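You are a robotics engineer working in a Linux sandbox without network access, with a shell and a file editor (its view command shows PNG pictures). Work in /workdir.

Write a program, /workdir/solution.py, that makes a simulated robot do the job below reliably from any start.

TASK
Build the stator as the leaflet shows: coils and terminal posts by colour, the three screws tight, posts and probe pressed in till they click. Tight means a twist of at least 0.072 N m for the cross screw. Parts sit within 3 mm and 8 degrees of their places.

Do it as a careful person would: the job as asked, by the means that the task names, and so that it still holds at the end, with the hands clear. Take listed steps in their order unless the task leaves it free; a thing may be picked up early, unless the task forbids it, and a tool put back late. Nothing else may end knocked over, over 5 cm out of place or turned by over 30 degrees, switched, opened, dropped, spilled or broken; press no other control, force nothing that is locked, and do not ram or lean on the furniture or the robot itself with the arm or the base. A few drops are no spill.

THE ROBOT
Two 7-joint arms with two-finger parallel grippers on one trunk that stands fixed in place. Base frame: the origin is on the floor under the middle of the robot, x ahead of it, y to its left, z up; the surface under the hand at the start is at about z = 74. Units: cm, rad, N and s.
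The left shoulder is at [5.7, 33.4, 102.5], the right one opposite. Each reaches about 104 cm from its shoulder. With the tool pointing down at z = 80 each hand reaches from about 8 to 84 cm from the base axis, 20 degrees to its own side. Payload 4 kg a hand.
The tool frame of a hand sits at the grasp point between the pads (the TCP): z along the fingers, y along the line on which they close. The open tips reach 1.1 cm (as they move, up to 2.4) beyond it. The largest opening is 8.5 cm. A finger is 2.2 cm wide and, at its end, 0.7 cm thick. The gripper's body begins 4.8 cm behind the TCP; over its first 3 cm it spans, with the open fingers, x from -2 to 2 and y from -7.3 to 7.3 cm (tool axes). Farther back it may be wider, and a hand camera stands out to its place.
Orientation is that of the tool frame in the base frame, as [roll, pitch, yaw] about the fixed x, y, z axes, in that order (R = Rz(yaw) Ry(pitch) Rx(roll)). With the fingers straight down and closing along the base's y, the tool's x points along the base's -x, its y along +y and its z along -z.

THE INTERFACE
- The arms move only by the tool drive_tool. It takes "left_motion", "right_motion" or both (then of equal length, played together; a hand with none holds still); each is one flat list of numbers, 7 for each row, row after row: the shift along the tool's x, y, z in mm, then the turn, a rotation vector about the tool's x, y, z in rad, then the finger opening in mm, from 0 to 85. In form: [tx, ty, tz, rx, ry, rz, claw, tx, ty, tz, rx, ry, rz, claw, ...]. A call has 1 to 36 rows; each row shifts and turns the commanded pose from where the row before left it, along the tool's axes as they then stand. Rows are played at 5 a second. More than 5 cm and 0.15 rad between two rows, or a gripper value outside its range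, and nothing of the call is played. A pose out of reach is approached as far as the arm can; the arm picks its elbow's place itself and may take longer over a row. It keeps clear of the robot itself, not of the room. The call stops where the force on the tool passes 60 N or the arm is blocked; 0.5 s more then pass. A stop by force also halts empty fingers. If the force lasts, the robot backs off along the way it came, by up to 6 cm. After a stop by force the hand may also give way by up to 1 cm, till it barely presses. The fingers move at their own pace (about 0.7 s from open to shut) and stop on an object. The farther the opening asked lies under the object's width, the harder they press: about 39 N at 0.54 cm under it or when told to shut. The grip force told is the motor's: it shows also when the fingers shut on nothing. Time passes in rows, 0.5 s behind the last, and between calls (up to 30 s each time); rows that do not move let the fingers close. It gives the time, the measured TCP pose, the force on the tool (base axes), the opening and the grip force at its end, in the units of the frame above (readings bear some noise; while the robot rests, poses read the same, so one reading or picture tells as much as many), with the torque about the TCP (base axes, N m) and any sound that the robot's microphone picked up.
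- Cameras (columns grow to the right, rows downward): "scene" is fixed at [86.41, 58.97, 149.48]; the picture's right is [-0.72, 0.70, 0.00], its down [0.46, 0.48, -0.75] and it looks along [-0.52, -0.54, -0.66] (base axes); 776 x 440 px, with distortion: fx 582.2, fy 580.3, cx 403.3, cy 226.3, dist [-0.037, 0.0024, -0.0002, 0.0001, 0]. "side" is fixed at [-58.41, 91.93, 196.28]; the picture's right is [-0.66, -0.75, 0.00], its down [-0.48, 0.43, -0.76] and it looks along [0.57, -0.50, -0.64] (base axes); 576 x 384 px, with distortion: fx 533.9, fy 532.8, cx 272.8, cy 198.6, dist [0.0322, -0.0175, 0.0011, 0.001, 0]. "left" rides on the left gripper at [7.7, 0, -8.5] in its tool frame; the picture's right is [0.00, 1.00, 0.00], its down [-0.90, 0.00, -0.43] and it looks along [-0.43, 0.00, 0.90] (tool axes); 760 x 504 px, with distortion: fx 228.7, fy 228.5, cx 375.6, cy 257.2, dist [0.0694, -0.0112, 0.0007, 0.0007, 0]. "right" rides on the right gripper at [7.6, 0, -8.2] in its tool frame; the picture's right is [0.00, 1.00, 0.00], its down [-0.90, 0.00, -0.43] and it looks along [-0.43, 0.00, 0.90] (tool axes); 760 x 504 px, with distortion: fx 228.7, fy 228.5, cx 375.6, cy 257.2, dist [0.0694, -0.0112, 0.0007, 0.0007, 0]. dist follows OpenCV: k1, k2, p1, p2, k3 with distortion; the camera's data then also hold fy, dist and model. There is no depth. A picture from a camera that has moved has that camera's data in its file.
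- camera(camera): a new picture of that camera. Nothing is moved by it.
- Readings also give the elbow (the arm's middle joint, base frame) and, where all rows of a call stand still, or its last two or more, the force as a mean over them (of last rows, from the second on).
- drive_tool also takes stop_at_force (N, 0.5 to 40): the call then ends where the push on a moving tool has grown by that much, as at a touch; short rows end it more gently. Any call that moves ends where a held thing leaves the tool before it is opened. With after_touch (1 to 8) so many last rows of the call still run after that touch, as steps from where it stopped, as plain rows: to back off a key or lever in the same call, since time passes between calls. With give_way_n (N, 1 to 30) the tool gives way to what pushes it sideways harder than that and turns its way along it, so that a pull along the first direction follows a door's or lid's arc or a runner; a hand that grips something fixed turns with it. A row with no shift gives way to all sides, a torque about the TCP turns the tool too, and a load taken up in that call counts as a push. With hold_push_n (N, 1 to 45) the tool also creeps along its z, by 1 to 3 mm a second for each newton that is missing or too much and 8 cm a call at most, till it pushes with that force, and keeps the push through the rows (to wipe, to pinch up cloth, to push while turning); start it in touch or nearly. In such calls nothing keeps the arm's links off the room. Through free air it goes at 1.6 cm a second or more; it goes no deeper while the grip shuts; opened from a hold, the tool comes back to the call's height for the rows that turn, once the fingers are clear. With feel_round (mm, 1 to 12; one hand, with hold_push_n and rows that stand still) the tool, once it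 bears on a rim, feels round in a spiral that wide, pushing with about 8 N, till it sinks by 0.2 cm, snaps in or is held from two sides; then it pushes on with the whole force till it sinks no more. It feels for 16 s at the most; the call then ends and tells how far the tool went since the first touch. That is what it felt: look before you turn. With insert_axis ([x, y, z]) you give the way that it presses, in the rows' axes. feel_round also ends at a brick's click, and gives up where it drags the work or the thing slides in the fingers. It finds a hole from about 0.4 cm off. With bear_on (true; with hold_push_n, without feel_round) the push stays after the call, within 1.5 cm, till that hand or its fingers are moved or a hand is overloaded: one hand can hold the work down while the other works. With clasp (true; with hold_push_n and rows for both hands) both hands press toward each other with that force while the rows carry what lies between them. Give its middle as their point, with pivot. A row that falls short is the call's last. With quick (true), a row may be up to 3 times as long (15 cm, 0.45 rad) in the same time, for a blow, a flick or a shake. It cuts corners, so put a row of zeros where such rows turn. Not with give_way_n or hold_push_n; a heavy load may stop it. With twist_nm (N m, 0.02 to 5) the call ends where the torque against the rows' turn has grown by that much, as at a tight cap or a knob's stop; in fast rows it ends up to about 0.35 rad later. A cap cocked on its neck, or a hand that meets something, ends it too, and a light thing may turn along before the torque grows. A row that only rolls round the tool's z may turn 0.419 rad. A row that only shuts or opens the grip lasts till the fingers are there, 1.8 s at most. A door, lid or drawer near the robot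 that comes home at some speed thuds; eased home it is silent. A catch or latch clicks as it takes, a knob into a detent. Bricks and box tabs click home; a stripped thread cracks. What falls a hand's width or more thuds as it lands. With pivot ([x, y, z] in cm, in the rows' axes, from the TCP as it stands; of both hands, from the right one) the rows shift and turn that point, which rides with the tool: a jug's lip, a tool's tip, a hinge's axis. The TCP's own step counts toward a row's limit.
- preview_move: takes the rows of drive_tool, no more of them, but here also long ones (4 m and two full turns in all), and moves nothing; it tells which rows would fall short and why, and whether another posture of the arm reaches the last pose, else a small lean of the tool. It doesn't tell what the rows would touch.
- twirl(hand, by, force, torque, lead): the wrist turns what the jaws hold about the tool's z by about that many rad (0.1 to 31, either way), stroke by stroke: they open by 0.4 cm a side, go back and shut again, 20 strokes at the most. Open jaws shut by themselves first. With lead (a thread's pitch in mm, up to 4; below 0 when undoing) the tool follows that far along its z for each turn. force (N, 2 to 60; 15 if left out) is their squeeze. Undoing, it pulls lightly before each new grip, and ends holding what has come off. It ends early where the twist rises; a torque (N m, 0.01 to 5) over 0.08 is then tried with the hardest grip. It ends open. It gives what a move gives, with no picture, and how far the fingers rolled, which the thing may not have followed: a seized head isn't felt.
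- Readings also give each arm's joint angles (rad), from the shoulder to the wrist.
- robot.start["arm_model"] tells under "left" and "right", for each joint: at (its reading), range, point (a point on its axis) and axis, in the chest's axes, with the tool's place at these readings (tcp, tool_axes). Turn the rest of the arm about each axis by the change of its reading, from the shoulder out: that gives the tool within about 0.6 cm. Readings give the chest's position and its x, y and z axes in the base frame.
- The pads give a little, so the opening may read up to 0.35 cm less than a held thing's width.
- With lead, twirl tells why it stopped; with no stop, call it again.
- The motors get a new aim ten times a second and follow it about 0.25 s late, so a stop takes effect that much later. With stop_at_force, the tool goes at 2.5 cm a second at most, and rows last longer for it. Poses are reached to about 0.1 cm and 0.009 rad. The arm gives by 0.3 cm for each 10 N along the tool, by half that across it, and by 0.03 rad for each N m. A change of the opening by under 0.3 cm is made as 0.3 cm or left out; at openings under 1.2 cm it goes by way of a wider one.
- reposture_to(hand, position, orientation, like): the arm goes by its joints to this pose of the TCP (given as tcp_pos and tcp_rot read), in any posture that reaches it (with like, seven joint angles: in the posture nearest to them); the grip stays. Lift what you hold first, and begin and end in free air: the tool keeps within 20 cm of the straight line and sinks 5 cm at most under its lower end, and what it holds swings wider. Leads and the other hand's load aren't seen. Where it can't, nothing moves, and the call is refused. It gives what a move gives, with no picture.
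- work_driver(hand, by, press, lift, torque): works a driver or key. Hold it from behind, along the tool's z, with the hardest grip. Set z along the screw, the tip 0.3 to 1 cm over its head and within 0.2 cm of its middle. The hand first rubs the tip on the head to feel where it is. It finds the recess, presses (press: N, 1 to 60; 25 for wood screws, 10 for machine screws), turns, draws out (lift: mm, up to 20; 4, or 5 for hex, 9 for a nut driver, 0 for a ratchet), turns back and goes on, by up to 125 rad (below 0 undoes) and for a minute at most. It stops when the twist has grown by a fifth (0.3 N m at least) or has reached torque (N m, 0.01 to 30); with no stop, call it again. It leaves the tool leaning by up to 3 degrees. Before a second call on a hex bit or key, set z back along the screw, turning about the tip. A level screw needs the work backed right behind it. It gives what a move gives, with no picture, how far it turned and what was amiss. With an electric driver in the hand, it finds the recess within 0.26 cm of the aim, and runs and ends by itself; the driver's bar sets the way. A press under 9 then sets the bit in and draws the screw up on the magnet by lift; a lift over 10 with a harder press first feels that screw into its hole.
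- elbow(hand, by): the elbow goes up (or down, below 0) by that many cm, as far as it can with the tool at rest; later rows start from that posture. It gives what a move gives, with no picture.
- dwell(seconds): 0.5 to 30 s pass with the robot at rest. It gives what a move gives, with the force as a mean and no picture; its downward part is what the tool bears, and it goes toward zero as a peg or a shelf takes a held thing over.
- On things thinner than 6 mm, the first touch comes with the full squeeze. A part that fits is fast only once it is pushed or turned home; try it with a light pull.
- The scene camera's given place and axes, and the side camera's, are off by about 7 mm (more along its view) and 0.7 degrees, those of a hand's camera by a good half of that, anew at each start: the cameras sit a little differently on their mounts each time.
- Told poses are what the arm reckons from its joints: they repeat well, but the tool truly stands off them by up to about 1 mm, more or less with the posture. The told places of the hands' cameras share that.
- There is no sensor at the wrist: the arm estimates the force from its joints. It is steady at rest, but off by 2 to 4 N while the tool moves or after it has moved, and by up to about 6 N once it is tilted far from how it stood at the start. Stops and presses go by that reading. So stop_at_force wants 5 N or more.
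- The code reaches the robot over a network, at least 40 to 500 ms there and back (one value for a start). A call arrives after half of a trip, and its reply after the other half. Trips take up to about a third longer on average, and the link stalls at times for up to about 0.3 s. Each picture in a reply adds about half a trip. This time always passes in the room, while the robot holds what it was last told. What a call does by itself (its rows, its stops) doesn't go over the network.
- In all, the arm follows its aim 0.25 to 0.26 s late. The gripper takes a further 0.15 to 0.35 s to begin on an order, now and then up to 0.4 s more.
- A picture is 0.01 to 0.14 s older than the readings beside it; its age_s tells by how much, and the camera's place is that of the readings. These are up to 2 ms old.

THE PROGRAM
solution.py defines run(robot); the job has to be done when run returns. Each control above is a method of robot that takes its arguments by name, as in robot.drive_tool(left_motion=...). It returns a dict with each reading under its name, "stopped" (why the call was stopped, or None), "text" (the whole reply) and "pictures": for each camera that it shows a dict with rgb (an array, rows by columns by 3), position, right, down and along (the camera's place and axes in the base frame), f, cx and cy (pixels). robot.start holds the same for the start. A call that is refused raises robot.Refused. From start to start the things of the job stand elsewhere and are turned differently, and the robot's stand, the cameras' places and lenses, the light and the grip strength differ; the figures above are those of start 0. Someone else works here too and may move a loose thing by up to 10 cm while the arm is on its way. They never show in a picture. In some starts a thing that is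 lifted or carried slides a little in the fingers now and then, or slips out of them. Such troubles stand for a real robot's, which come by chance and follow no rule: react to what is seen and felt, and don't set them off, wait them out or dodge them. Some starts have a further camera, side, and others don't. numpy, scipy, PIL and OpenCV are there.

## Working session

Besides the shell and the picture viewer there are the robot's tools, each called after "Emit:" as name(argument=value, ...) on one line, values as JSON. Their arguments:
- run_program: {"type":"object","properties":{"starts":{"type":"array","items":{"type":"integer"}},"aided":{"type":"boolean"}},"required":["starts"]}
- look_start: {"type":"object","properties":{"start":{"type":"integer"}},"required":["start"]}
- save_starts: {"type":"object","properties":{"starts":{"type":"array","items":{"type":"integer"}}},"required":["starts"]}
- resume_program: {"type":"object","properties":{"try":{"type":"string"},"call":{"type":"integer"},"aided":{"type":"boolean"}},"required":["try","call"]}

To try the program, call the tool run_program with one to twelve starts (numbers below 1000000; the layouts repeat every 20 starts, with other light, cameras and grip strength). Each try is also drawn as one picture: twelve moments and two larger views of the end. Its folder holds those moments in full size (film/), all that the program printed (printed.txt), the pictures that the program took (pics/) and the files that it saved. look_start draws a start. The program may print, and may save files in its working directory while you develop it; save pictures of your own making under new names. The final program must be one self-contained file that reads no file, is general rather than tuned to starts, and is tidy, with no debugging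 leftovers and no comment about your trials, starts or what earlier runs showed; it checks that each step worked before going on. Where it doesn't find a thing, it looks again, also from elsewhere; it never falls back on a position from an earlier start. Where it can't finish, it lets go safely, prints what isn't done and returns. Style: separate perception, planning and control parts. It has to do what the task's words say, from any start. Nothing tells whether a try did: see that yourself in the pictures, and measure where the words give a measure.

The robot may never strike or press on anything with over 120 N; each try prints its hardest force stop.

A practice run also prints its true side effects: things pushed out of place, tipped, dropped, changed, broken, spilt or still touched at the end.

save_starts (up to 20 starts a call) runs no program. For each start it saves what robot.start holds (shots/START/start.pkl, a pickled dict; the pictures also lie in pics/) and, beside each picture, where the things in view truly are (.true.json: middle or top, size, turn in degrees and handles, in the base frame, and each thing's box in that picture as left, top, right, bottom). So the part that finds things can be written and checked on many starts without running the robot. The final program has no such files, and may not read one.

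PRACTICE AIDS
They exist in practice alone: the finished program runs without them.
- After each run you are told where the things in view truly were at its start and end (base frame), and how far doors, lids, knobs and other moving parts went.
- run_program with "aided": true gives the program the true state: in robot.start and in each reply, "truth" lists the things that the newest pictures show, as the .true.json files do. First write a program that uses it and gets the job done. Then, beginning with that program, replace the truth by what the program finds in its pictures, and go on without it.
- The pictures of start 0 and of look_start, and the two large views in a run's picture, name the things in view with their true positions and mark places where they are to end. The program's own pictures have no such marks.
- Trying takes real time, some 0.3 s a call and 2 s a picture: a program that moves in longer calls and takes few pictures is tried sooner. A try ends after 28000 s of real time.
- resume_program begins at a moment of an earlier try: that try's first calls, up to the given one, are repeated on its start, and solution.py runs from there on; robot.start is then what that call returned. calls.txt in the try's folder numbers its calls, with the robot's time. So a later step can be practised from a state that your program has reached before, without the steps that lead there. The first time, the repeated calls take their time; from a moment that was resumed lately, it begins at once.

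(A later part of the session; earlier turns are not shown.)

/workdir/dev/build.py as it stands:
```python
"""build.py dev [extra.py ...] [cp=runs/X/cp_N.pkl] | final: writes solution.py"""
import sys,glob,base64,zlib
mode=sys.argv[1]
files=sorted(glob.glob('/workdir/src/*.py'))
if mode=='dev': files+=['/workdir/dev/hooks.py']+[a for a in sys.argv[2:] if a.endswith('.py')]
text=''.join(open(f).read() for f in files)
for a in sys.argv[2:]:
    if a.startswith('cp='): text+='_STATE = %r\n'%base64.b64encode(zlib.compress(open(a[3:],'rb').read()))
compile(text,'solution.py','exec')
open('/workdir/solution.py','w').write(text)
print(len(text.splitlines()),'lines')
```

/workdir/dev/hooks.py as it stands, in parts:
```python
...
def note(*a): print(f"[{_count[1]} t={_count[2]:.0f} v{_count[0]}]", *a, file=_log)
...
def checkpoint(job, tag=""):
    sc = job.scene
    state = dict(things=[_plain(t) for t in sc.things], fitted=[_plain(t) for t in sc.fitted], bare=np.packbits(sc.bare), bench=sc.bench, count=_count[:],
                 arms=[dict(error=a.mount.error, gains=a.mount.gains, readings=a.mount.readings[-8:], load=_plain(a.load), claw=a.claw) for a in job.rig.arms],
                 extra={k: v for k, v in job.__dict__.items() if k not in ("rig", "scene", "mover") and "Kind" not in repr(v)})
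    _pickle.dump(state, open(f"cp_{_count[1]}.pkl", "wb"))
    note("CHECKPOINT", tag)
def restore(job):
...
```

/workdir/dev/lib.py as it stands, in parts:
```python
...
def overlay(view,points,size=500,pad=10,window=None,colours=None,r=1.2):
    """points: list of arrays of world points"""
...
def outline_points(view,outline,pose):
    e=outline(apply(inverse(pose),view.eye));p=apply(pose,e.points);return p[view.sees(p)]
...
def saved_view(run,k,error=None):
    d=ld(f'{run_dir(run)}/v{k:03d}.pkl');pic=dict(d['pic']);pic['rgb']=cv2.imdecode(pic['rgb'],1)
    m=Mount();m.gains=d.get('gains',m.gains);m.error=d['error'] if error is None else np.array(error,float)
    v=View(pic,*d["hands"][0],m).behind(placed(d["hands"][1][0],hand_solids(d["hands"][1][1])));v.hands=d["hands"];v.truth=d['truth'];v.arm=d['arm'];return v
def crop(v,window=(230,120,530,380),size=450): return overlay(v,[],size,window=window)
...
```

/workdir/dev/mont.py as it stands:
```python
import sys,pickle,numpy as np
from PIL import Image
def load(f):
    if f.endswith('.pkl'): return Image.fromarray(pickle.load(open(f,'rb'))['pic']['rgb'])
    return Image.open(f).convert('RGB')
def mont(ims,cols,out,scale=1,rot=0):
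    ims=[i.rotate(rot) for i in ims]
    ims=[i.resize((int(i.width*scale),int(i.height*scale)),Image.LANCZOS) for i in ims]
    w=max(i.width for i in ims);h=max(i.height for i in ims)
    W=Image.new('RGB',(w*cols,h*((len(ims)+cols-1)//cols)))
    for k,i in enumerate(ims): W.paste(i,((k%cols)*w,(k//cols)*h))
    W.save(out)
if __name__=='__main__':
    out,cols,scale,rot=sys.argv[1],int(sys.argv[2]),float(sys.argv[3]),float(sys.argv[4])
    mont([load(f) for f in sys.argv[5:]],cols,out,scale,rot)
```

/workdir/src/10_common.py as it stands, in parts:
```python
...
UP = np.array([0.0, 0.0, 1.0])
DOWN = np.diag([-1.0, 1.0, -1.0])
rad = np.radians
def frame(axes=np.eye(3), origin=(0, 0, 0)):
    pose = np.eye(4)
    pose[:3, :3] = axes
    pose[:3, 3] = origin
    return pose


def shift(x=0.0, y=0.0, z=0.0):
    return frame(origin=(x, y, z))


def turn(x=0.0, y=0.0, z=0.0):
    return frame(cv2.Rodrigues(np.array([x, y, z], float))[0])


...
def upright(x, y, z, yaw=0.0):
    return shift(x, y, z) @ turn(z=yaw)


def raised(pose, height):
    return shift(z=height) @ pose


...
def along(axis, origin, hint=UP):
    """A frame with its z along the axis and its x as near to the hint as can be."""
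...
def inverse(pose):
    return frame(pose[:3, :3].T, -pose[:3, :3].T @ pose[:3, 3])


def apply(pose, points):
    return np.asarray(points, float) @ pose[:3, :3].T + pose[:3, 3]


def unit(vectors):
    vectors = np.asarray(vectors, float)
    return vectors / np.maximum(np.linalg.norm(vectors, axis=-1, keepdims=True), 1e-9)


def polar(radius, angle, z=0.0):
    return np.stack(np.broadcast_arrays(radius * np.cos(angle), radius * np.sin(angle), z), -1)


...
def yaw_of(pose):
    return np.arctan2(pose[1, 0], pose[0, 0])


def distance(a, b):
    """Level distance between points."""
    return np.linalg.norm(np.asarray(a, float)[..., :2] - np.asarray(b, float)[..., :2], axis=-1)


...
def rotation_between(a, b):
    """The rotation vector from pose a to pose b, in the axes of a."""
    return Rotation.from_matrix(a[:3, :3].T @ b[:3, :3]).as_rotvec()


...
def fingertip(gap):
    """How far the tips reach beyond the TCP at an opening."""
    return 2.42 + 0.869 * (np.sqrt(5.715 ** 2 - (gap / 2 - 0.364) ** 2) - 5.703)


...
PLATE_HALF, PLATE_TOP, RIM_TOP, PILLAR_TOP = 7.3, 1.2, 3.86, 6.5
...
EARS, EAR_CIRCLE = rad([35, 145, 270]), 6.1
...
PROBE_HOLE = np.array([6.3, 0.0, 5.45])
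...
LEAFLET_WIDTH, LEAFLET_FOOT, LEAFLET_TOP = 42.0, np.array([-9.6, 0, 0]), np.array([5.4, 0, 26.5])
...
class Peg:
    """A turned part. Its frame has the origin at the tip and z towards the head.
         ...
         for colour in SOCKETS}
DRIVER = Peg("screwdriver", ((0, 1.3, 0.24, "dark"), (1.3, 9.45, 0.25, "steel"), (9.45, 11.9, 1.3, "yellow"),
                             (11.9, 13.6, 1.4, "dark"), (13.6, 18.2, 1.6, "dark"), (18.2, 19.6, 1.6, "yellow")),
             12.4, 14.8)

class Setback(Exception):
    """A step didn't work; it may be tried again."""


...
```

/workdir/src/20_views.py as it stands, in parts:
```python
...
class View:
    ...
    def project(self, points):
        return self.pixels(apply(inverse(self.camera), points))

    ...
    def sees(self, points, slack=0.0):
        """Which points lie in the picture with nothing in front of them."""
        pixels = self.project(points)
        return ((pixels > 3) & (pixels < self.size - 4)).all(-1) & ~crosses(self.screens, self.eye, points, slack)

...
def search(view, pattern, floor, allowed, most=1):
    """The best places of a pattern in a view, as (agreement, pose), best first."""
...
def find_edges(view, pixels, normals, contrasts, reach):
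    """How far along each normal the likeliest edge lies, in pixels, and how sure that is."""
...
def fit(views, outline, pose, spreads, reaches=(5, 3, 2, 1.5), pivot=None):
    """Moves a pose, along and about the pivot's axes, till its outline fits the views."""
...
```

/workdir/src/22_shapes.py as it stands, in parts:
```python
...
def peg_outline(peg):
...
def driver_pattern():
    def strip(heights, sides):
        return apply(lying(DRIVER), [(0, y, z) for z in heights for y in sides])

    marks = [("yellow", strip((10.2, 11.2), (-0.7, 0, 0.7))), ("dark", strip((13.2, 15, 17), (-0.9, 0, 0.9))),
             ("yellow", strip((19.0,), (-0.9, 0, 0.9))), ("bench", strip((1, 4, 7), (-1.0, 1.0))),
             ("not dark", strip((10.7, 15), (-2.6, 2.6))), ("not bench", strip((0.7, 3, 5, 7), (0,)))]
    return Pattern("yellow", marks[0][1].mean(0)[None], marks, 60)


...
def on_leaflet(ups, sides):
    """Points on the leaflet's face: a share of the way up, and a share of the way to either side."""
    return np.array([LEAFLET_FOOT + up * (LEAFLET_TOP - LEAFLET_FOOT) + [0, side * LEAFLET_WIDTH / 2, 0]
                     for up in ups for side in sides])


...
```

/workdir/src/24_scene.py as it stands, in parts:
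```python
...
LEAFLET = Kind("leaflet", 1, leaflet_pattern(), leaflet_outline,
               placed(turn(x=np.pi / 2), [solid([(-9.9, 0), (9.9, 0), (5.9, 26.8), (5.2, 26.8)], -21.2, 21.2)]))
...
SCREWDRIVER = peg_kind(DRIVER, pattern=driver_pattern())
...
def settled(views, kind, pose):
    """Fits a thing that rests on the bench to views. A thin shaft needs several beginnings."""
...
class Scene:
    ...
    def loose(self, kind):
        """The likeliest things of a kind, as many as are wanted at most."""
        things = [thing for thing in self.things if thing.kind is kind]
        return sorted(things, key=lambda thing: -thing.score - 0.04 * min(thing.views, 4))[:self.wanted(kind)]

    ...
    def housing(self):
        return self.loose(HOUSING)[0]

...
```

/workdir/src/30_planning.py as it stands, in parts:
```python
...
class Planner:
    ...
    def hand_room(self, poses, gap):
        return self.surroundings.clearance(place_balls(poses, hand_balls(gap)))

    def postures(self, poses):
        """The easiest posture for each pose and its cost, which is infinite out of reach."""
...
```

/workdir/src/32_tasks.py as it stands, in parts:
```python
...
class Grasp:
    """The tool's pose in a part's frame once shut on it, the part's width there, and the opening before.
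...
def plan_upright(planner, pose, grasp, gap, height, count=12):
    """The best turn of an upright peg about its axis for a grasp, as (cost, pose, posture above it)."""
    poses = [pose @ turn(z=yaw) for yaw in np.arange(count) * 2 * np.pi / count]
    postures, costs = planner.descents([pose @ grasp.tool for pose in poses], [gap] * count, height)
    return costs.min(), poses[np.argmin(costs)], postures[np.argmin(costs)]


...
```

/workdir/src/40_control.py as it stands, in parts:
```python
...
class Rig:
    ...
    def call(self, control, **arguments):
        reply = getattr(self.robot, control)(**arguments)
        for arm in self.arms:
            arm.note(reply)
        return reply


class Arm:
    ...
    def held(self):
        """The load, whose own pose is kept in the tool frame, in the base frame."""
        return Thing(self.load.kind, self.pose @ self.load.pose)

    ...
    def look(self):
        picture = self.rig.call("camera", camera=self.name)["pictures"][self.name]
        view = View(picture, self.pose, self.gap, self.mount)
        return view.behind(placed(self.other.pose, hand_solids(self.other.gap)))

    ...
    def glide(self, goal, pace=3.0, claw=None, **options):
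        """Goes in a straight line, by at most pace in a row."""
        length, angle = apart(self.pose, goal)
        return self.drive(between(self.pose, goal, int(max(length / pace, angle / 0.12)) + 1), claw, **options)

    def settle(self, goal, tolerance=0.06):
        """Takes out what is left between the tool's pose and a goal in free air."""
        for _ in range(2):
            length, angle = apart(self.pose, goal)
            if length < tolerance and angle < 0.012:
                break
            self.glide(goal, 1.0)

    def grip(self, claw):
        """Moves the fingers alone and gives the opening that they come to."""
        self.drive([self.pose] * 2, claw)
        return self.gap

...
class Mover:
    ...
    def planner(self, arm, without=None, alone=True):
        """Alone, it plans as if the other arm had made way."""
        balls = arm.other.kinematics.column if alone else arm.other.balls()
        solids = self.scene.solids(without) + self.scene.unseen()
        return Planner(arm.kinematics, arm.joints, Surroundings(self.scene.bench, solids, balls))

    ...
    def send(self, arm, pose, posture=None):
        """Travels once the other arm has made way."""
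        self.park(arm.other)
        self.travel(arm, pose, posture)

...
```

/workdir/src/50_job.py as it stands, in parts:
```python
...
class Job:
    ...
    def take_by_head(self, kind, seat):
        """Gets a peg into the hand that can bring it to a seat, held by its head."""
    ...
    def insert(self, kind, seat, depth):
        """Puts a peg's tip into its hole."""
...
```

View /workdir/tmp/a.png

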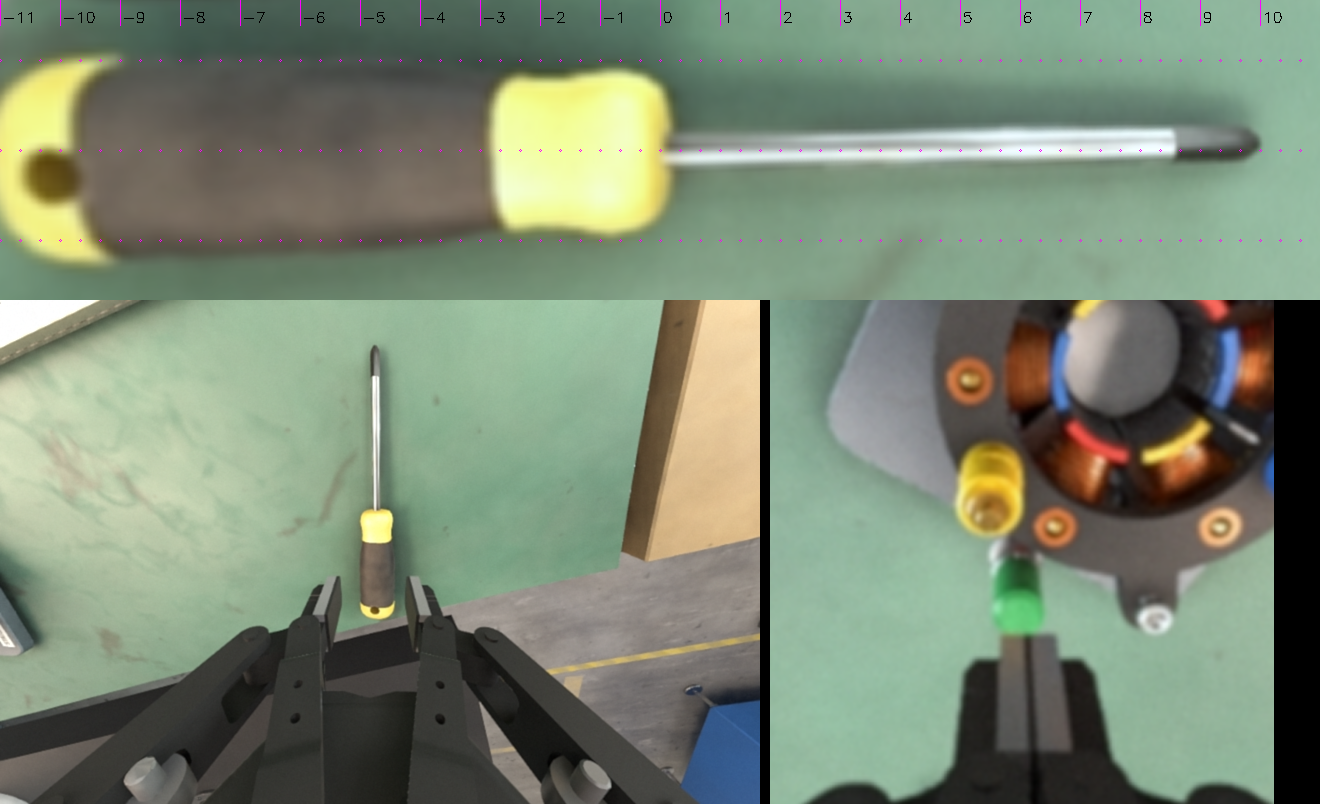

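```bash
cd /workdir && cat runs/029_start0/printed.txt | head; ls start0 start0/pics; python - <<'EOF'
import sys; sys.path.insert(0,'dev')
from lib import *
t=json.load(open(glob.glob('shots/0/pics/*scene*.true.json')[0])); print(t.keys()); print({k:v for k,v in t.items() if k!='things'})
print([x for x in t['things'] if 'housing' in x['name'] or 'probe' in x['name']])
im=Image.open('runs/029_start0/film.png'); print(im.size)
EOF
ls tmp | head -50
```

```text
start0:
pics

start0/pics:
000_left.json
000_left.png
000_right.json
000_right.png
000_scene.json
000_scene.png
000_side.json
000_side.png
dict_keys(['time_s', 'things'])
{'time_s': 0.0}
[{'name': 'stator housing', 'centre': [41.1, 1.2, 77.3], 'size': [14.6, 14.6, 6.5], 'yaw': -26.0, 'tilt': 0, 'foot_top_z': [74.0, 80.5], 'box': [305, 224, 402, 310]}, {'name': 'temperature probe', 'centre': [57.9, -25.8, 74.7], 'size': [1.4, 1.4, 5.4], 'yaw': 16.0, 'tilt': 91, 'foot_top_z': [73.9, 75.5], 'box': [179, 232, 203, 253]}]
(1280, 1000)
P.pkl
a.png
a.txt
b.png
b.txt
r1.pkl
r2.pkl
scenes.pkl
scenes0.png
scenes1.png
```

```bash
cd /workdir && cat > dev/exp/e10.py <<'EOF'


def run(robot):
    job = Job(robot); restore(job); sc = job.scene
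    arm = job.rig.right; arm.grip(8)
    leaf = sc.loose(LEAFLET)[0].pose
    n = unit(np.cross(leaf[:3, 1], apply(leaf, LEAFLET_TOP) - apply(leaf, LEAFLET_FOOT))); n *= np.sign(n[2])
    def go(poses):
        P = job.mover.planner(arm); J, c = P.postures(poses); c = np.where(P.hand_room(poses, 8) > 1.5, c, np.inf); k = np.argmin(c)
        if np.isfinite(c[k]):
            job.mover.send(arm, poses[k], J[k]); arm.look()
    for up, side in ((.3, -.6), (.3, 0.)):
        p = apply(leaf, on_leaflet((up,), (side,))[0])
        go([along(-n + tilt * -UP, p + d * n, h) @ shift(-5, 0, 0) for d in (5, 7) for tilt in (0, .3, .6) for h in (UP, -UP)])
    p = apply(sc.housing.pose, PROBE_HOLE + .5 * UP)
    go([along(polar(1, yaw_of(sc.housing.pose) + np.pi + a, -t), p, -UP if False else h) @ shift(-5, 0, -7) for a in (-.9, -.5, 0, .5, .9) for t in (0, .15) for h in (UP,)] +
       [along(polar(1, yaw_of(sc.housing.pose) + np.pi + a, -t), p, UP) @ shift(-1, 0, -6) for a in (-.9, -.5, 0, .5, .9) for t in (0, .15)])
EOF
python dev/build.py dev dev/exp/e10.py cp=runs/030_start0/cp_333.pkl
```

```text
2058 lines
```

Emit:
resume_program(try="030_start0", call=333, aided=true)

```text
start 0: the program ran to its end; ended at 661 s after 10 calls; force stops 0; side effects: none; picture: runs/031_start0/film.png
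truly, at the start (base frame, cm): stator housing middle [41.1, 1.2, 77.3], turned -26.0 degrees; red stator coil middle [33.6, 17.3, 77.1], turned 15.0 degrees; yellow stator coil middle [57.7, 25.6, 77.1], turned -81.0 degrees; blue stator coil middle [33.5, 44.4, 77.1], turned 132.0 degrees; red stator coil middle [48.4, 30.8, 77.1], turned 9.0 degrees; yellow stator coil middle [42.5, 20.5, 77.1], turned -7.0 degrees; blue stator coil middle [33.8, 27.3, 77.1], turned 22.0 degrees; connection ring middle [32.1, -24.6, 74.9], turned -97.0 degrees; cross screw middle [39.9, -12.3, 74.3], turned 153.0 degrees; cross screw middle [61.2, -3.8, 74.3], turned -24.0 degrees; cross screw middle [59.2, -7.5, 74.4], turned 104.0 degrees; red terminal post middle [53.0, -31.6, 76.1], turned -90.0 degrees; yellow terminal post middle [53.0, -35.2, 76.1], turned -90.0 degrees; blue terminal post middle [56.1, -16.5, 74.7], turned 87.0 degrees; temperature probe middle [57.9, -25.8, 74.7], turned 16.0 degrees; leaflet middle [77.1, -10.8, 87.3], turned -82.0 degrees
truly, at the end (base frame, cm): stator housing middle [41.1, 1.2, 77.3], turned -26.0 degrees; red stator coil middle [38.2, 2.7, 78.4], turned 154.0 degrees; yellow stator coil middle [38.4, -0.6, 78.4], turned -145.0 degrees; blue stator coil middle [41.3, -2.0, 78.4], turned -86.0 degrees; red stator coil middle [44.0, -0.2, 78.4], turned -26.0 degrees; yellow stator coil middle [43.8, 3.0, 78.4], turned 34.0 degrees; blue stator coil middle [40.8, 4.5, 78.4], turned 93.0 degrees; connection ring middle [40.7, 0.5, 81.5], turned -26.0 degrees; cross screw middle [47.1, 2.2, 81.2], turned -173.0 degrees; cross screw middle [61.2, -3.8, 74.3], turned -24.0 degrees; cross screw middle [38.2, 6.6, 81.2], turned 152.0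 degrees; red terminal post middle [36.7, 1.0, 83.2], turned -42.0 degrees; yellow terminal post middle [43.6, -2.4, 83.2], turned -54.0 degrees; blue terminal post middle [56.1, -16.5, 74.7], turned 87.0 degrees; temperature probe middle [46.7, -1.5, 80.5], turned -88.0 degrees; leaflet middle [77.1, -10.8, 87.3], turned -82.0 degrees
```

```bash
cd /workdir && python - <<'EOF'
import sys; sys.path.insert(0,'dev')
from lib import *
n=len(glob.glob('runs/031_start0/v*.pkl'))
ims=[Image.fromarray(saved_view(31,k).rgb).rotate(180) for k in range(1,n+1)]
v=saved_view(31,n); ims.append(overlay(v,[np.array([[46.7,-1.5,z] for z in (77.05,79.45,80.2,83.2)])],504,pad=30))
mont(ims,2,'tmp/a.png')
EOF
```

```text
(no output)
```

View /workdir/tmp/a.png

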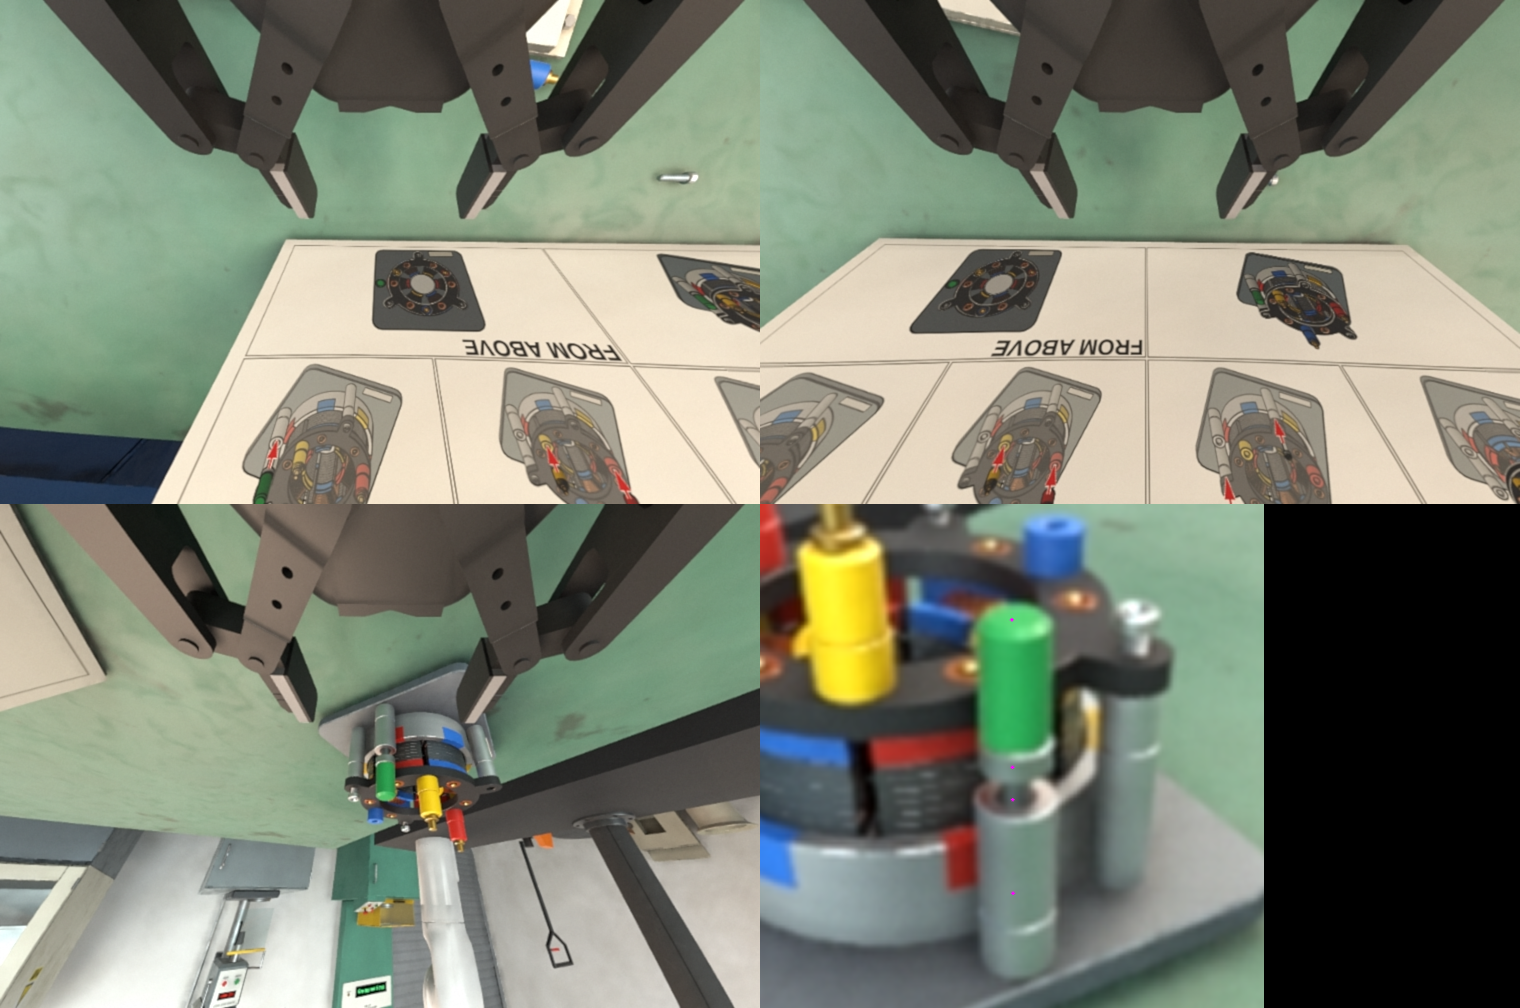

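```bash
cd /workdir && python - <<'EOF'
p='/workdir/src/10_common.py'; s=open(p).read()
a=s.index('DRIVER = Peg('); b=s.index('class Setback')
s=s[:a]+'''DRIVER = Peg("screwdriver", ((0, 1.6, 0.26, "dark"), (1.6, 10.2, 0.27, "steel"), (10.2, 12.7, 1.32, "yellow"),
                             (12.7, 14.2, 1.45, "dark"), (14.2, 19.1, 1.58, "dark"), (19.1, 20.4, 1.6, "yellow")),
             13.3, 15.6)


'''+s[b:]
open(p,'w').write(s)
p='/workdir/src/22_shapes.py'; s=open(p).read()
s=s.replace('strip((10.2, 11.2), (-0.7, 0, 0.7))','strip((10.9, 11.9), (-0.7, 0, 0.7))').replace('strip((13.2, 15, 17), (-0.9, 0, 0.9))','strip((13.9, 15.8, 17.8), (-0.9, 0, 0.9))').replace('strip((19.0,), (-0.9, 0, 0.9))','strip((19.8,), (-0.9, 0, 0.9))').replace('strip((10.7, 15), (-2.6, 2.6))','strip((11.4, 16), (-2.6, 2.6))').replace('strip((0.7, 3, 5, 7), (0,))','strip((0.9, 3, 5.5, 8), (0,))')
open(p,'w').write(s)
EOF
cat > dev/exp/e9.py <<'EOF'


def run(robot):
    job = Job(robot); restore(job); sc = job.scene
    def truth(name): return [(t["centre"], t["tilt"]) for t in job.rig.last["truth"] if name in t["name"]]
    arm = job.rig.left
    for name, top, off in (("probe", PROBE_HOLE + (3.0 + .75) * UP, 0),):
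        arm.grip(0)
        g = Grasp(frame(DOWN) @ shift(0, off, -fingertip(0)), 0, 0)
        _, pose, posture = plan_upright(job.mover.planner(arm), sc.housing.pose @ shift(*top) @ shift(z=.1), g, 0, 3)
        tool = pose @ g.tool @ shift(z=.1)
        job.mover.send(arm, raised(tool, 3), posture)
        arm.glide(raised(tool, .8), 1); arm.settle(raised(tool, .8))
        arm.glide(raised(tool, -1), .15, stop_at_force=6); note("touch", (arm.pose - tool)[:3, 3], arm.force)
        checkpoint(job)
        for force in (20, 28, 36, 45):
            try:
                r = job.rig.call("drive_tool", left_motion=[0, 0, 0, 0, 0, 0, 0] * 12, hold_push_n=force, give_way_n=2)
            except robot.Refused: break
            note("push", force, (arm.pose - tool)[:3, 3], rotation_between(tool, arm.pose) * 57, arm.force, arm.gap)
        arm.glide(raised(tool, 5), 1.5); arm.look(); note(truth(name))
    checkpoint(job)
    seat = shift(*polar(EAR_CIRCLE, EARS[0], PILLAR_TOP + 1.7))
    taker = job.take_by_head(SCREWDRIVER, seat); giver = taker.other
    note("driver", truth("driver"), taker.held.middle)
    checkpoint(job, "held")
    p = apply(giver.pose, [5, 0, 6]); tip = apply(taker.held.pose, [0, 0, 4.7])
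    taker.glide(shift(z=p[2] - tip[2]) @ taker.pose)
    base = taker.pose; q = taker.joints[6]
    for roll in (0, 1.57, 3.14):
        taker.glide(base @ turn(z=-np.sign(q) * roll)); giver.look(); note(roll, taker.joints, truth("driver"), taker.held.middle)
    checkpoint(job, "seen")
EOF
python dev/build.py dev dev/exp/e9.py cp=runs/030_start0/cp_333.pkl
```

```text
2073 lines
```

Emit:
resume_program(try="030_start0", call=333, aided=true)

```text
start 0: the program ran to its end; ended at 714 s after 45 calls; force stops 0; side effects: st driver is still touched; picture: runs/032_start0/film.png
truly, at the start (base frame, cm): stator housing middle [41.1, 1.2, 77.3], turned -26.0 degrees; red stator coil middle [33.6, 17.3, 77.1], turned 15.0 degrees; yellow stator coil middle [57.7, 25.6, 77.1], turned -81.0 degrees; blue stator coil middle [33.5, 44.4, 77.1], turned 132.0 degrees; red stator coil middle [48.4, 30.8, 77.1], turned 9.0 degrees; yellow stator coil middle [42.5, 20.5, 77.1], turned -7.0 degrees; blue stator coil middle [33.8, 27.3, 77.1], turned 22.0 degrees; connection ring middle [32.1, -24.6, 74.9], turned -97.0 degrees; cross screw middle [39.9, -12.3, 74.3], turned 153.0 degrees; cross screw middle [61.2, -3.8, 74.3], turned -24.0 degrees; cross screw middle [59.2, -7.5, 74.4], turned 104.0 degrees; red terminal post middle [53.0, -31.6, 76.1], turned -90.0 degrees; yellow terminal post middle [53.0, -35.2, 76.1], turned -90.0 degrees; blue terminal post middle [56.1, -16.5, 74.7], turned 87.0 degrees; temperature probe middle [57.9, -25.8, 74.7], turned 16.0 degrees; leaflet middle [77.1, -10.8, 87.3], turned -82.0 degrees
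truly, at the end (base frame, cm): stator housing middle [41.1, 1.2, 77.3], turned -26.0 degrees; red stator coil middle [38.2, 2.7, 78.4], turned 154.0 degrees; yellow stator coil middle [38.4, -0.6, 78.4], turned -145.0 degrees; blue stator coil middle [41.3, -2.0, 78.4], turned -86.0 degrees; red stator coil middle [44.0, -0.2, 78.4], turned -26.0 degrees; yellow stator coil middle [43.8, 3.0, 78.4], turned 34.0 degrees; blue stator coil middle [40.8, 4.4, 78.4], turned 93.0 degrees; connection ring middle [40.7, 0.5, 81.5], turned -26.0 degrees; cross screw middle [47.1, 2.2, 81.2], turned -173.0 degrees; cross screw middle [61.2, -3.8, 74.3], turned -24.0 degrees; cross screw middle [38.2, 6.6, 81.2], turned 152.0 degrees; red terminal post middle [36.7, 1.0, 83.2], turned -42.0 degrees; yellow terminal post middle [43.6, -2.4, 83.2], turned -54.0 degrees; blue terminal post middle [56.1, -16.5, 74.7], turned 87.0 degrees; temperature probe middle [46.7, -1.5, 79.8], turned -88.0 degrees; cross screwdriver middle [32.2, -21.9, 100.2], turned 29.0 degrees
```

```bash
cd /workdir && cat runs/032_start0/log.txt | cut -c1-260; python - <<'EOF'
import sys; sys.path.insert(0,'dev')
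from lib import *
n=len(glob.glob('runs/032_start0/v*.pkl'))
ims=[Image.fromarray(saved_view(32,k).rgb) for k in (3,6,7,9)]
mont(ims,2,'tmp/a.png',.8)
EOF
```

```text
[339 t=645 v0]    drive_tool: stopped in row 9 (left hand): the force on the tool changed by as much as was asked | 
[339 t=645 v0] touch [ 0.04  0.05 -0.16] [ 0.7 -1.8  1.9]
[339 t=645 v0] CHECKPOINT 
[340 t=648 v0] push 20 [ 0.15 -0.03 -0.15] [ 0.49 -0.51 -0.13] [-0.5 -0.2 20.5] 0.0
[341 t=651 v0]    drive_tool: None | heard: snap
[341 t=651 v0] push 28 [ 0.08  0.06 -0.86] [0.03 0.23 0.15] [ 0.4  0.2 28. ] 0.0
[342 t=654 v0] push 36 [ 0.07  0.07 -0.87] [0.2  0.   0.15] [ 0.5  0.1 35.8] 0.0
[343 t=658 v0] push 45 [ 0.05  0.08 -0.87] [ 0.6  -0.4   0.16] [ 0.9 -0.1 46. ] 0.0
[345 t=659 v1] [([46.7, -1.5, 79.8], 1)]
[345 t=659 v1] CHECKPOINT 
[349 t=668 v2] pick screwdriver right [ 35.18 -41.01  75.68] 0.58 [0.45 0.02]
[354 t=677 v2]    drive_tool: stopped in row 10 (right hand): the force on the tool changed by as much as was asked | 
[354 t=677 v2] touch [ 0.03 -0.04 -0.28] [0.5 1.1 1.5]
[355 t=679 v2] gripped 3.23 [-0.04 -0.03  0.  ] [1.5 2.2 3.5]
[356 t=680 v2] meeting [ 32.3  -22.74  90.09] [-0.38  0.92 -0.  ] 0.9999999999999999 [-0.8   1.21 -0.51  1.87 -0.51  1.41  2.68]
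[367 t=700 v4] taker gap 3.03 [0.4 0.4 1.4] [ 1.7  2.8 -3. ]
[371 t=703 v6] driver [([31.8, -22.1, 86.5], 90)] [ 32.   -22.01  86.99]
[371 t=703 v6] CHECKPOINT held
[374 t=706 v7] 0 [ 1.12  0.8  -0.03  0.53  0.02  1.81  1.62] [([31.7, -22.1, 100.1], 90)] [ 31.89 -22.01 100.59]
[376 t=710 v8] 1.57 [ 1.19  0.8   0.24  0.55 -0.17  1.81  0.12] [([32.2, -22.2, 100.0], 90)] [ 32.09 -21.97 100.47]
[378 t=714 v9] 3.14 [ 1.25  0.81  0.45  0.54 -0.33  1.83 -1.4 ] [([32.2, -21.9, 100.2], 90)] [ 32.01 -22.01 100.61]
[378 t=714 v9] CHECKPOINT seen
```

View /workdir/tmp/a.png

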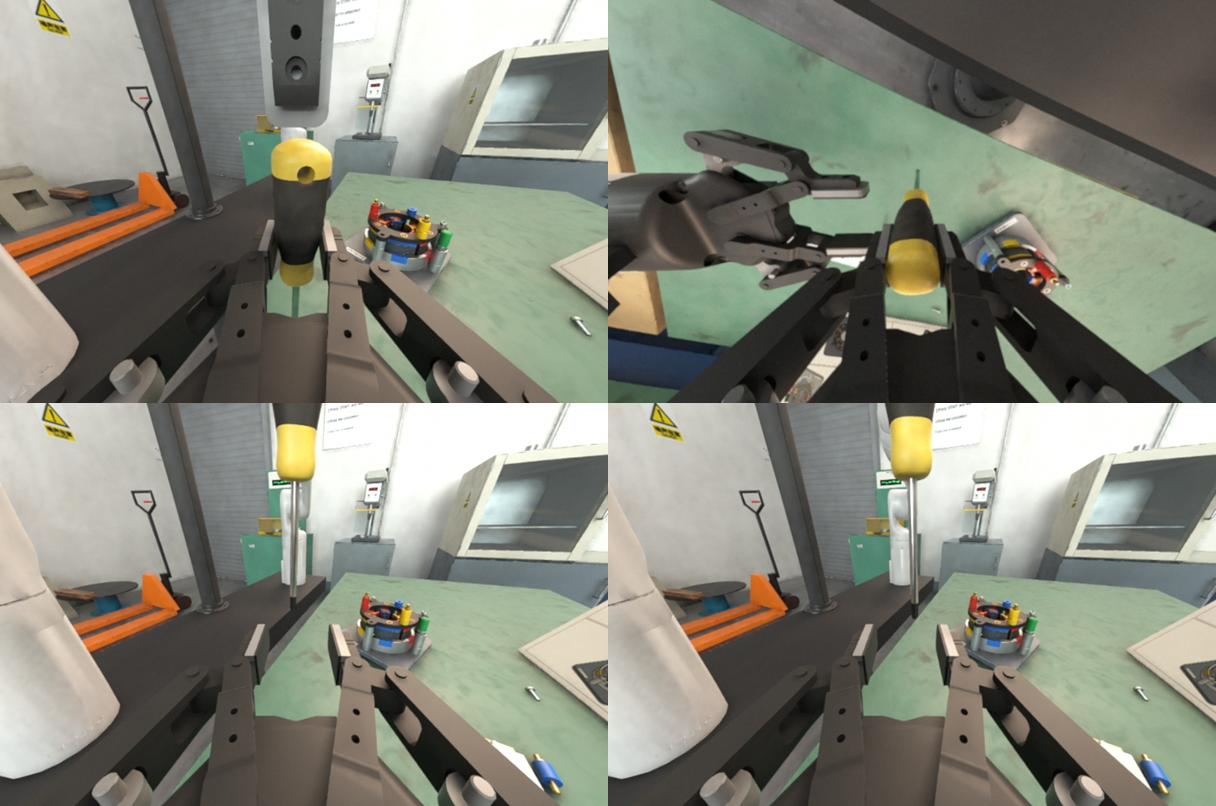

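```bash
cd /workdir
python - <<'EOF'
import sys; sys.path.insert(0,'dev')
from lib import *
v=saved_view(32,2)
t=[t for t in v.truth if 'driver' in t['name']][0]; print(t)
P=upright(*t['centre'][:2],74.05,rad(t['yaw']+180))@SCREWDRIVER.rest
ims=[overlay(v,[outline_points(v,SCREWDRIVER.outline,P)],1000,pad=6).crop((350,0,650,1000))]
f=settled([v],SCREWDRIVER,P); print(f.share,apply(f.pose,DRIVER.middle),np.degrees(yaw_of(f.pose@inverse(SCREWDRIVER.rest))))
ims.append(overlay(v,[outline_points(v,SCREWDRIVER.outline,f.pose)],1000,pad=6).crop((350,0,650,1000)))
for m,p in search(v,SCREWDRIVER.pattern,74.09,lambda s:distance(s,t['centre'])<15,2):
    f=settled([v],SCREWDRIVER,p@SCREWDRIVER.rest); print(m,p[:3,3],np.degrees(yaw_of(p)),f.share,apply(f.pose,DRIVER.middle))
for k in (3,7):
    v=saved_view(32,k); t=[t for t in v.truth if 'driver' in t['name']][0]; print(t)
    P=shift(*t['centre'])@shift(z=-10.2)
    ims.append(overlay(v,[outline_points(v,SCREWDRIVER.outline,P)],1000,pad=16).crop((300,0,700,1000)))
mont(ims,4,'tmp/a.png')
EOF
```

```text
{'name': 'cross screwdriver', 'centre': [35.6, -41.2, 75.5], 'size': [20.4, 3.4, 3.1], 'yaw': -16.0, 'tilt': 0, 'foot_top_z': [74.0, 77.1], 'handles': [[30.2, -39.6, 75.5]]}
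0.39018314719493835 [ 35.391 -41.16   75.633] 162.3322677485826
0.6730151982893873 [ 35.261 -41.06   74.09 ] 164.08890862808113 0.47371836131148504 [ 35.177 -41.008  75.683]
0.5181334506409038 [ 24.221 -38.785  74.09 ] -5.434858597459212 0.14010223038176187 [ 24.209 -38.201  75.692]
{'name': 'cross screwdriver', 'centre': [31.8, -22.1, 86.5], 'size': [20.4, 3.4, 3.1], 'yaw': -156.0, 'tilt': 90, 'foot_top_z': [76.3, 96.8], 'handles': [[31.9, -22.0, 92.2]]}
{'name': 'cross screwdriver', 'centre': [31.7, -22.1, 100.1], 'size': [20.4, 3.4, 3.1], 'yaw': -142.0, 'tilt': 90, 'foot_top_z': [89.9, 110.4], 'handles': [[31.8, -22.0, 105.8]]}
```

View /workdir/tmp/a.png

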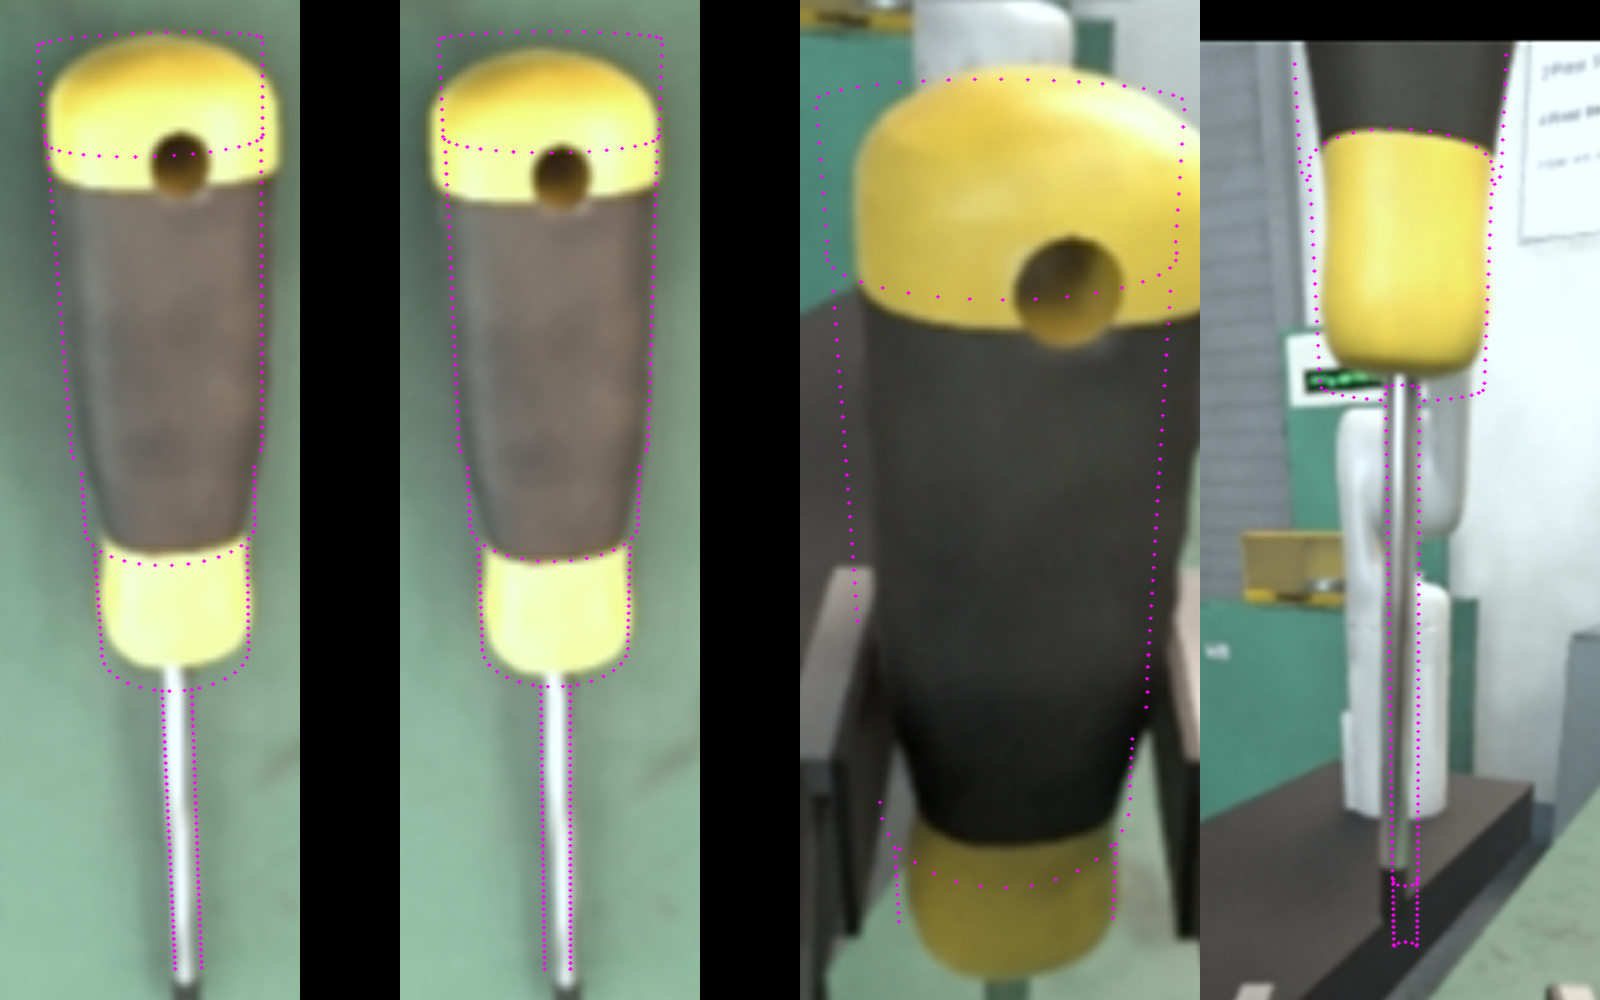

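```bash
cd /workdir && cat > dev/t16.py <<'EOF'
import sys; sys.path.insert(0,'dev')
from lib import *
from scipy.optimize import minimize
def make(b1,b2,b3,rs,rc,rb,rk):
    peg=Peg("d",((0,b1,rs,"dark"),(b1,10.2,rs,"steel"),(10.2,b2,rc,"yellow"),(b2,14.2,rc+.01,"dark"),(14.2,b3,rb,"dark"),(b3,20.4,rk,"yellow")),13,15)
    o=peg_outline(peg)
    def f(eye):
        e=o(eye);z=e.points[:,2]
        return e[~np.any([(a<z)&(z<b) for a,b in ((-1,.5),(10.1,11),(b2+.05,14.8),(19.5,21))],0)]
    return f
par=[1.7,12.72,18.85,.27,1.28,1.58,1.64]
data=[]
for run,k in ((30,3),(32,2),(24,None)):
    if k is None: continue
    v=saved_view(run,k); t=[t for t in v.truth if 'driver' in t['name']][0]
    data.append((v,upright(*t['centre'][:2],74.05,rad(t['yaw']+180))@shift(z=1.55)@turn(y=np.pi/2)@shift(z=-10.2),[.3,.3,.04,0,0,.03]))
for k in (3,7,8,9):
    v=saved_view(32,k); t=[t for t in v.truth if 'driver' in t['name']][0]
    data.append((v,shift(*t['centre'])@shift(z=-10.2),[.3,.3,.3,.03,.03,0]))
o=make(*par)
ims=[]
for v,P,sp in data:
    f=fit([v],o,P,sp,(8,5,3,2,1.5),pivot=shift(*apply(P,[0,0,12.7])))
    e=o(apply(inverse(f.pose),v.eye)); e=e[v.sees(apply(f.pose,e.points))]
    p=apply(f.pose,e.points); px=v.project(p); tg=unit(v.project(p+.01*e.tangents@f.pose[:3,:3].T)-px); n=tg[:,::-1]*[-1,1]
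    off,w=find_edges(v,px,n,e.contrasts,3); cm=off*np.linalg.norm(p-v.eye,axis=1)/229
    z=e.points[:,2]; arcs=np.abs(e.tangents[:,2])<.5
    out=[]
    for name,m in (('b1',arcs&(abs(z-par[0])<.01)&(e.contrasts.any(1))),('b2',arcs&(abs(z-par[1])<.01)&(e.contrasts[:,0]>0)),('b3',arcs&(abs(z-par[2])<.01)&(e.contrasts[:,0]>0)),('tip',~arcs&(z<1.6)),('shaft',~arcs&(z>1.8)&(z<10)),('collar',~arcs&(z>11)&(z<12.7)),('black',~arcs&(z>14)&(z<18.7)),('cap',~arcs&(z>18.9))):
        m=m&(w>.3); out.append(f"{name} {np.median(cm[m]):+.2f}({m.sum()})" if m.any() else f"{name} -")
    print(round(f.share,2),apply(inverse(P)@f.pose,[0,0,12.7])-[0,0,12.7],*out)
    ims.append(overlay(v,[p],800,pad=16).crop((270,0,530,800)))
mont(ims,6,'tmp/a.png')
EOF
python dev/t16.py
```

```text
0.58 [ 0.016 -0.06  -0.03 ] b1 +0.04(5) b2 -0.10(15) b3 - tip +0.07(8) shaft -0.05(102) collar -0.00(24) black +0.03(24) cap +0.16(5)
0.45 [-0.015 -0.076 -0.234] b1 - b2 - b3 +0.00(19) tip - shaft -0.16(84) collar +0.04(22) black +0.02(28) cap +0.06(10)
0.56 [0.091 0.161 0.203] b1 - b2 - b3 +0.01(19) tip - shaft - collar -0.00(11) black +0.03(31) cap -0.00(10)
0.83 [-0.052  0.324  0.101] b1 +0.00(5) b2 -0.01(15) b3 - tip +0.00(12) shaft +0.03(102) collar -0.05(24) black - cap -
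0.38 [-0.359  0.036  0.158] b1 -0.02(3) b2 +0.00(13) b3 - tip +0.06(3) shaft +0.04(83) collar -0.06(17) black - cap -
0.72 [-0.066  0.084  0.248] b1 +0.11(2) b2 +0.00(15) b3 - tip -0.01(8) shaft -0.11(102) collar +0.00(24) black - cap -
```

View /workdir/tmp/a.png

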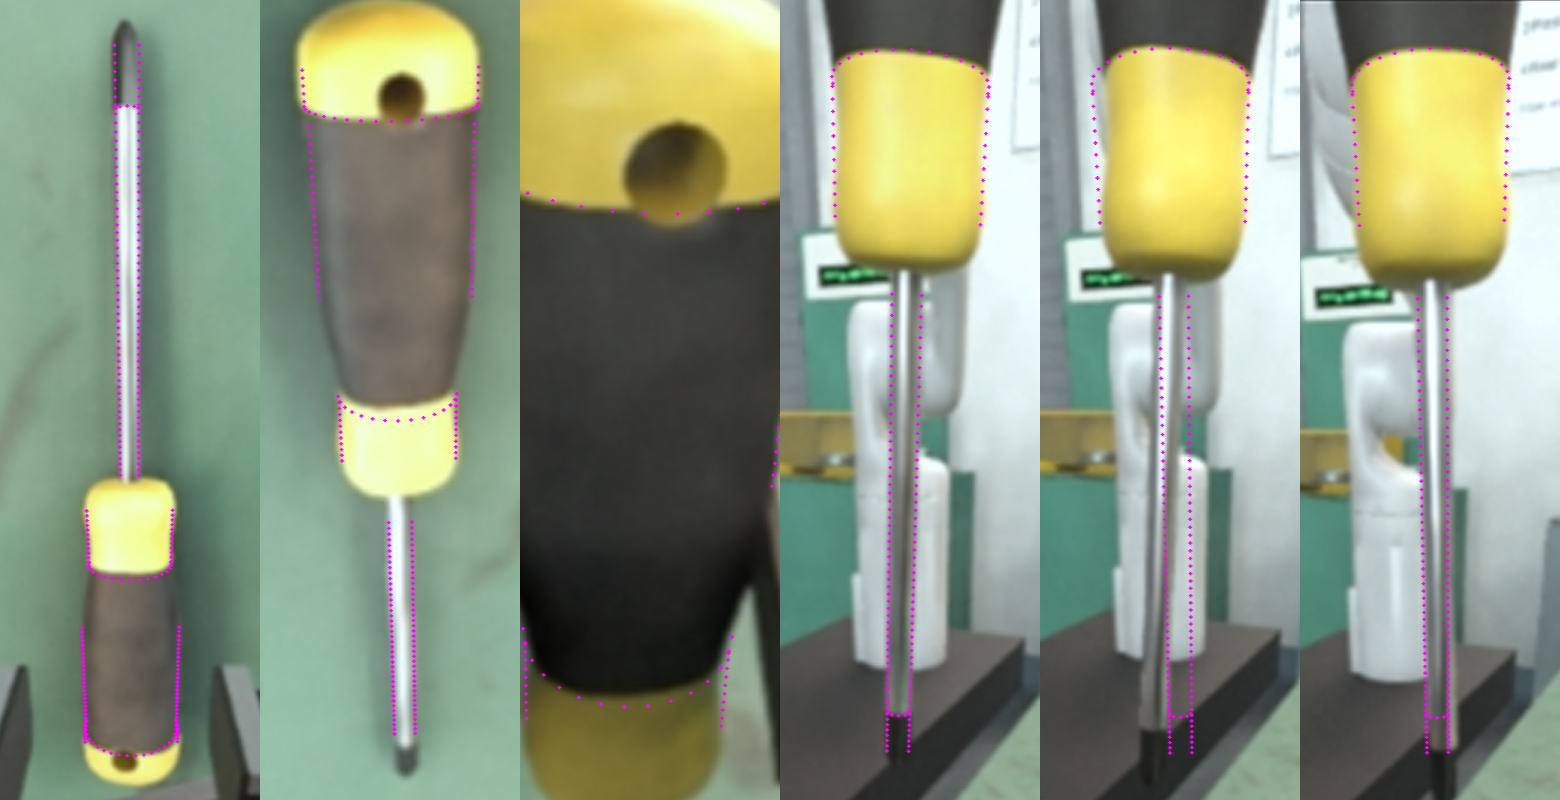

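```bash
cd /workdir && python - <<'EOF'
import sys; sys.path.insert(0,'dev')
from lib import *
ims=[crop(saved_view(r,k),(345,195,415,265),420) for r,k in ((32,6),(19,5),(19,7),(19,9))]
ims+=[crop(saved_view(r,k),(290,200,470,380),420) for r,k in ((32,6),(19,5))]
mont(ims,3,'tmp/a.png')
EOF
```

```text
(no output)
```

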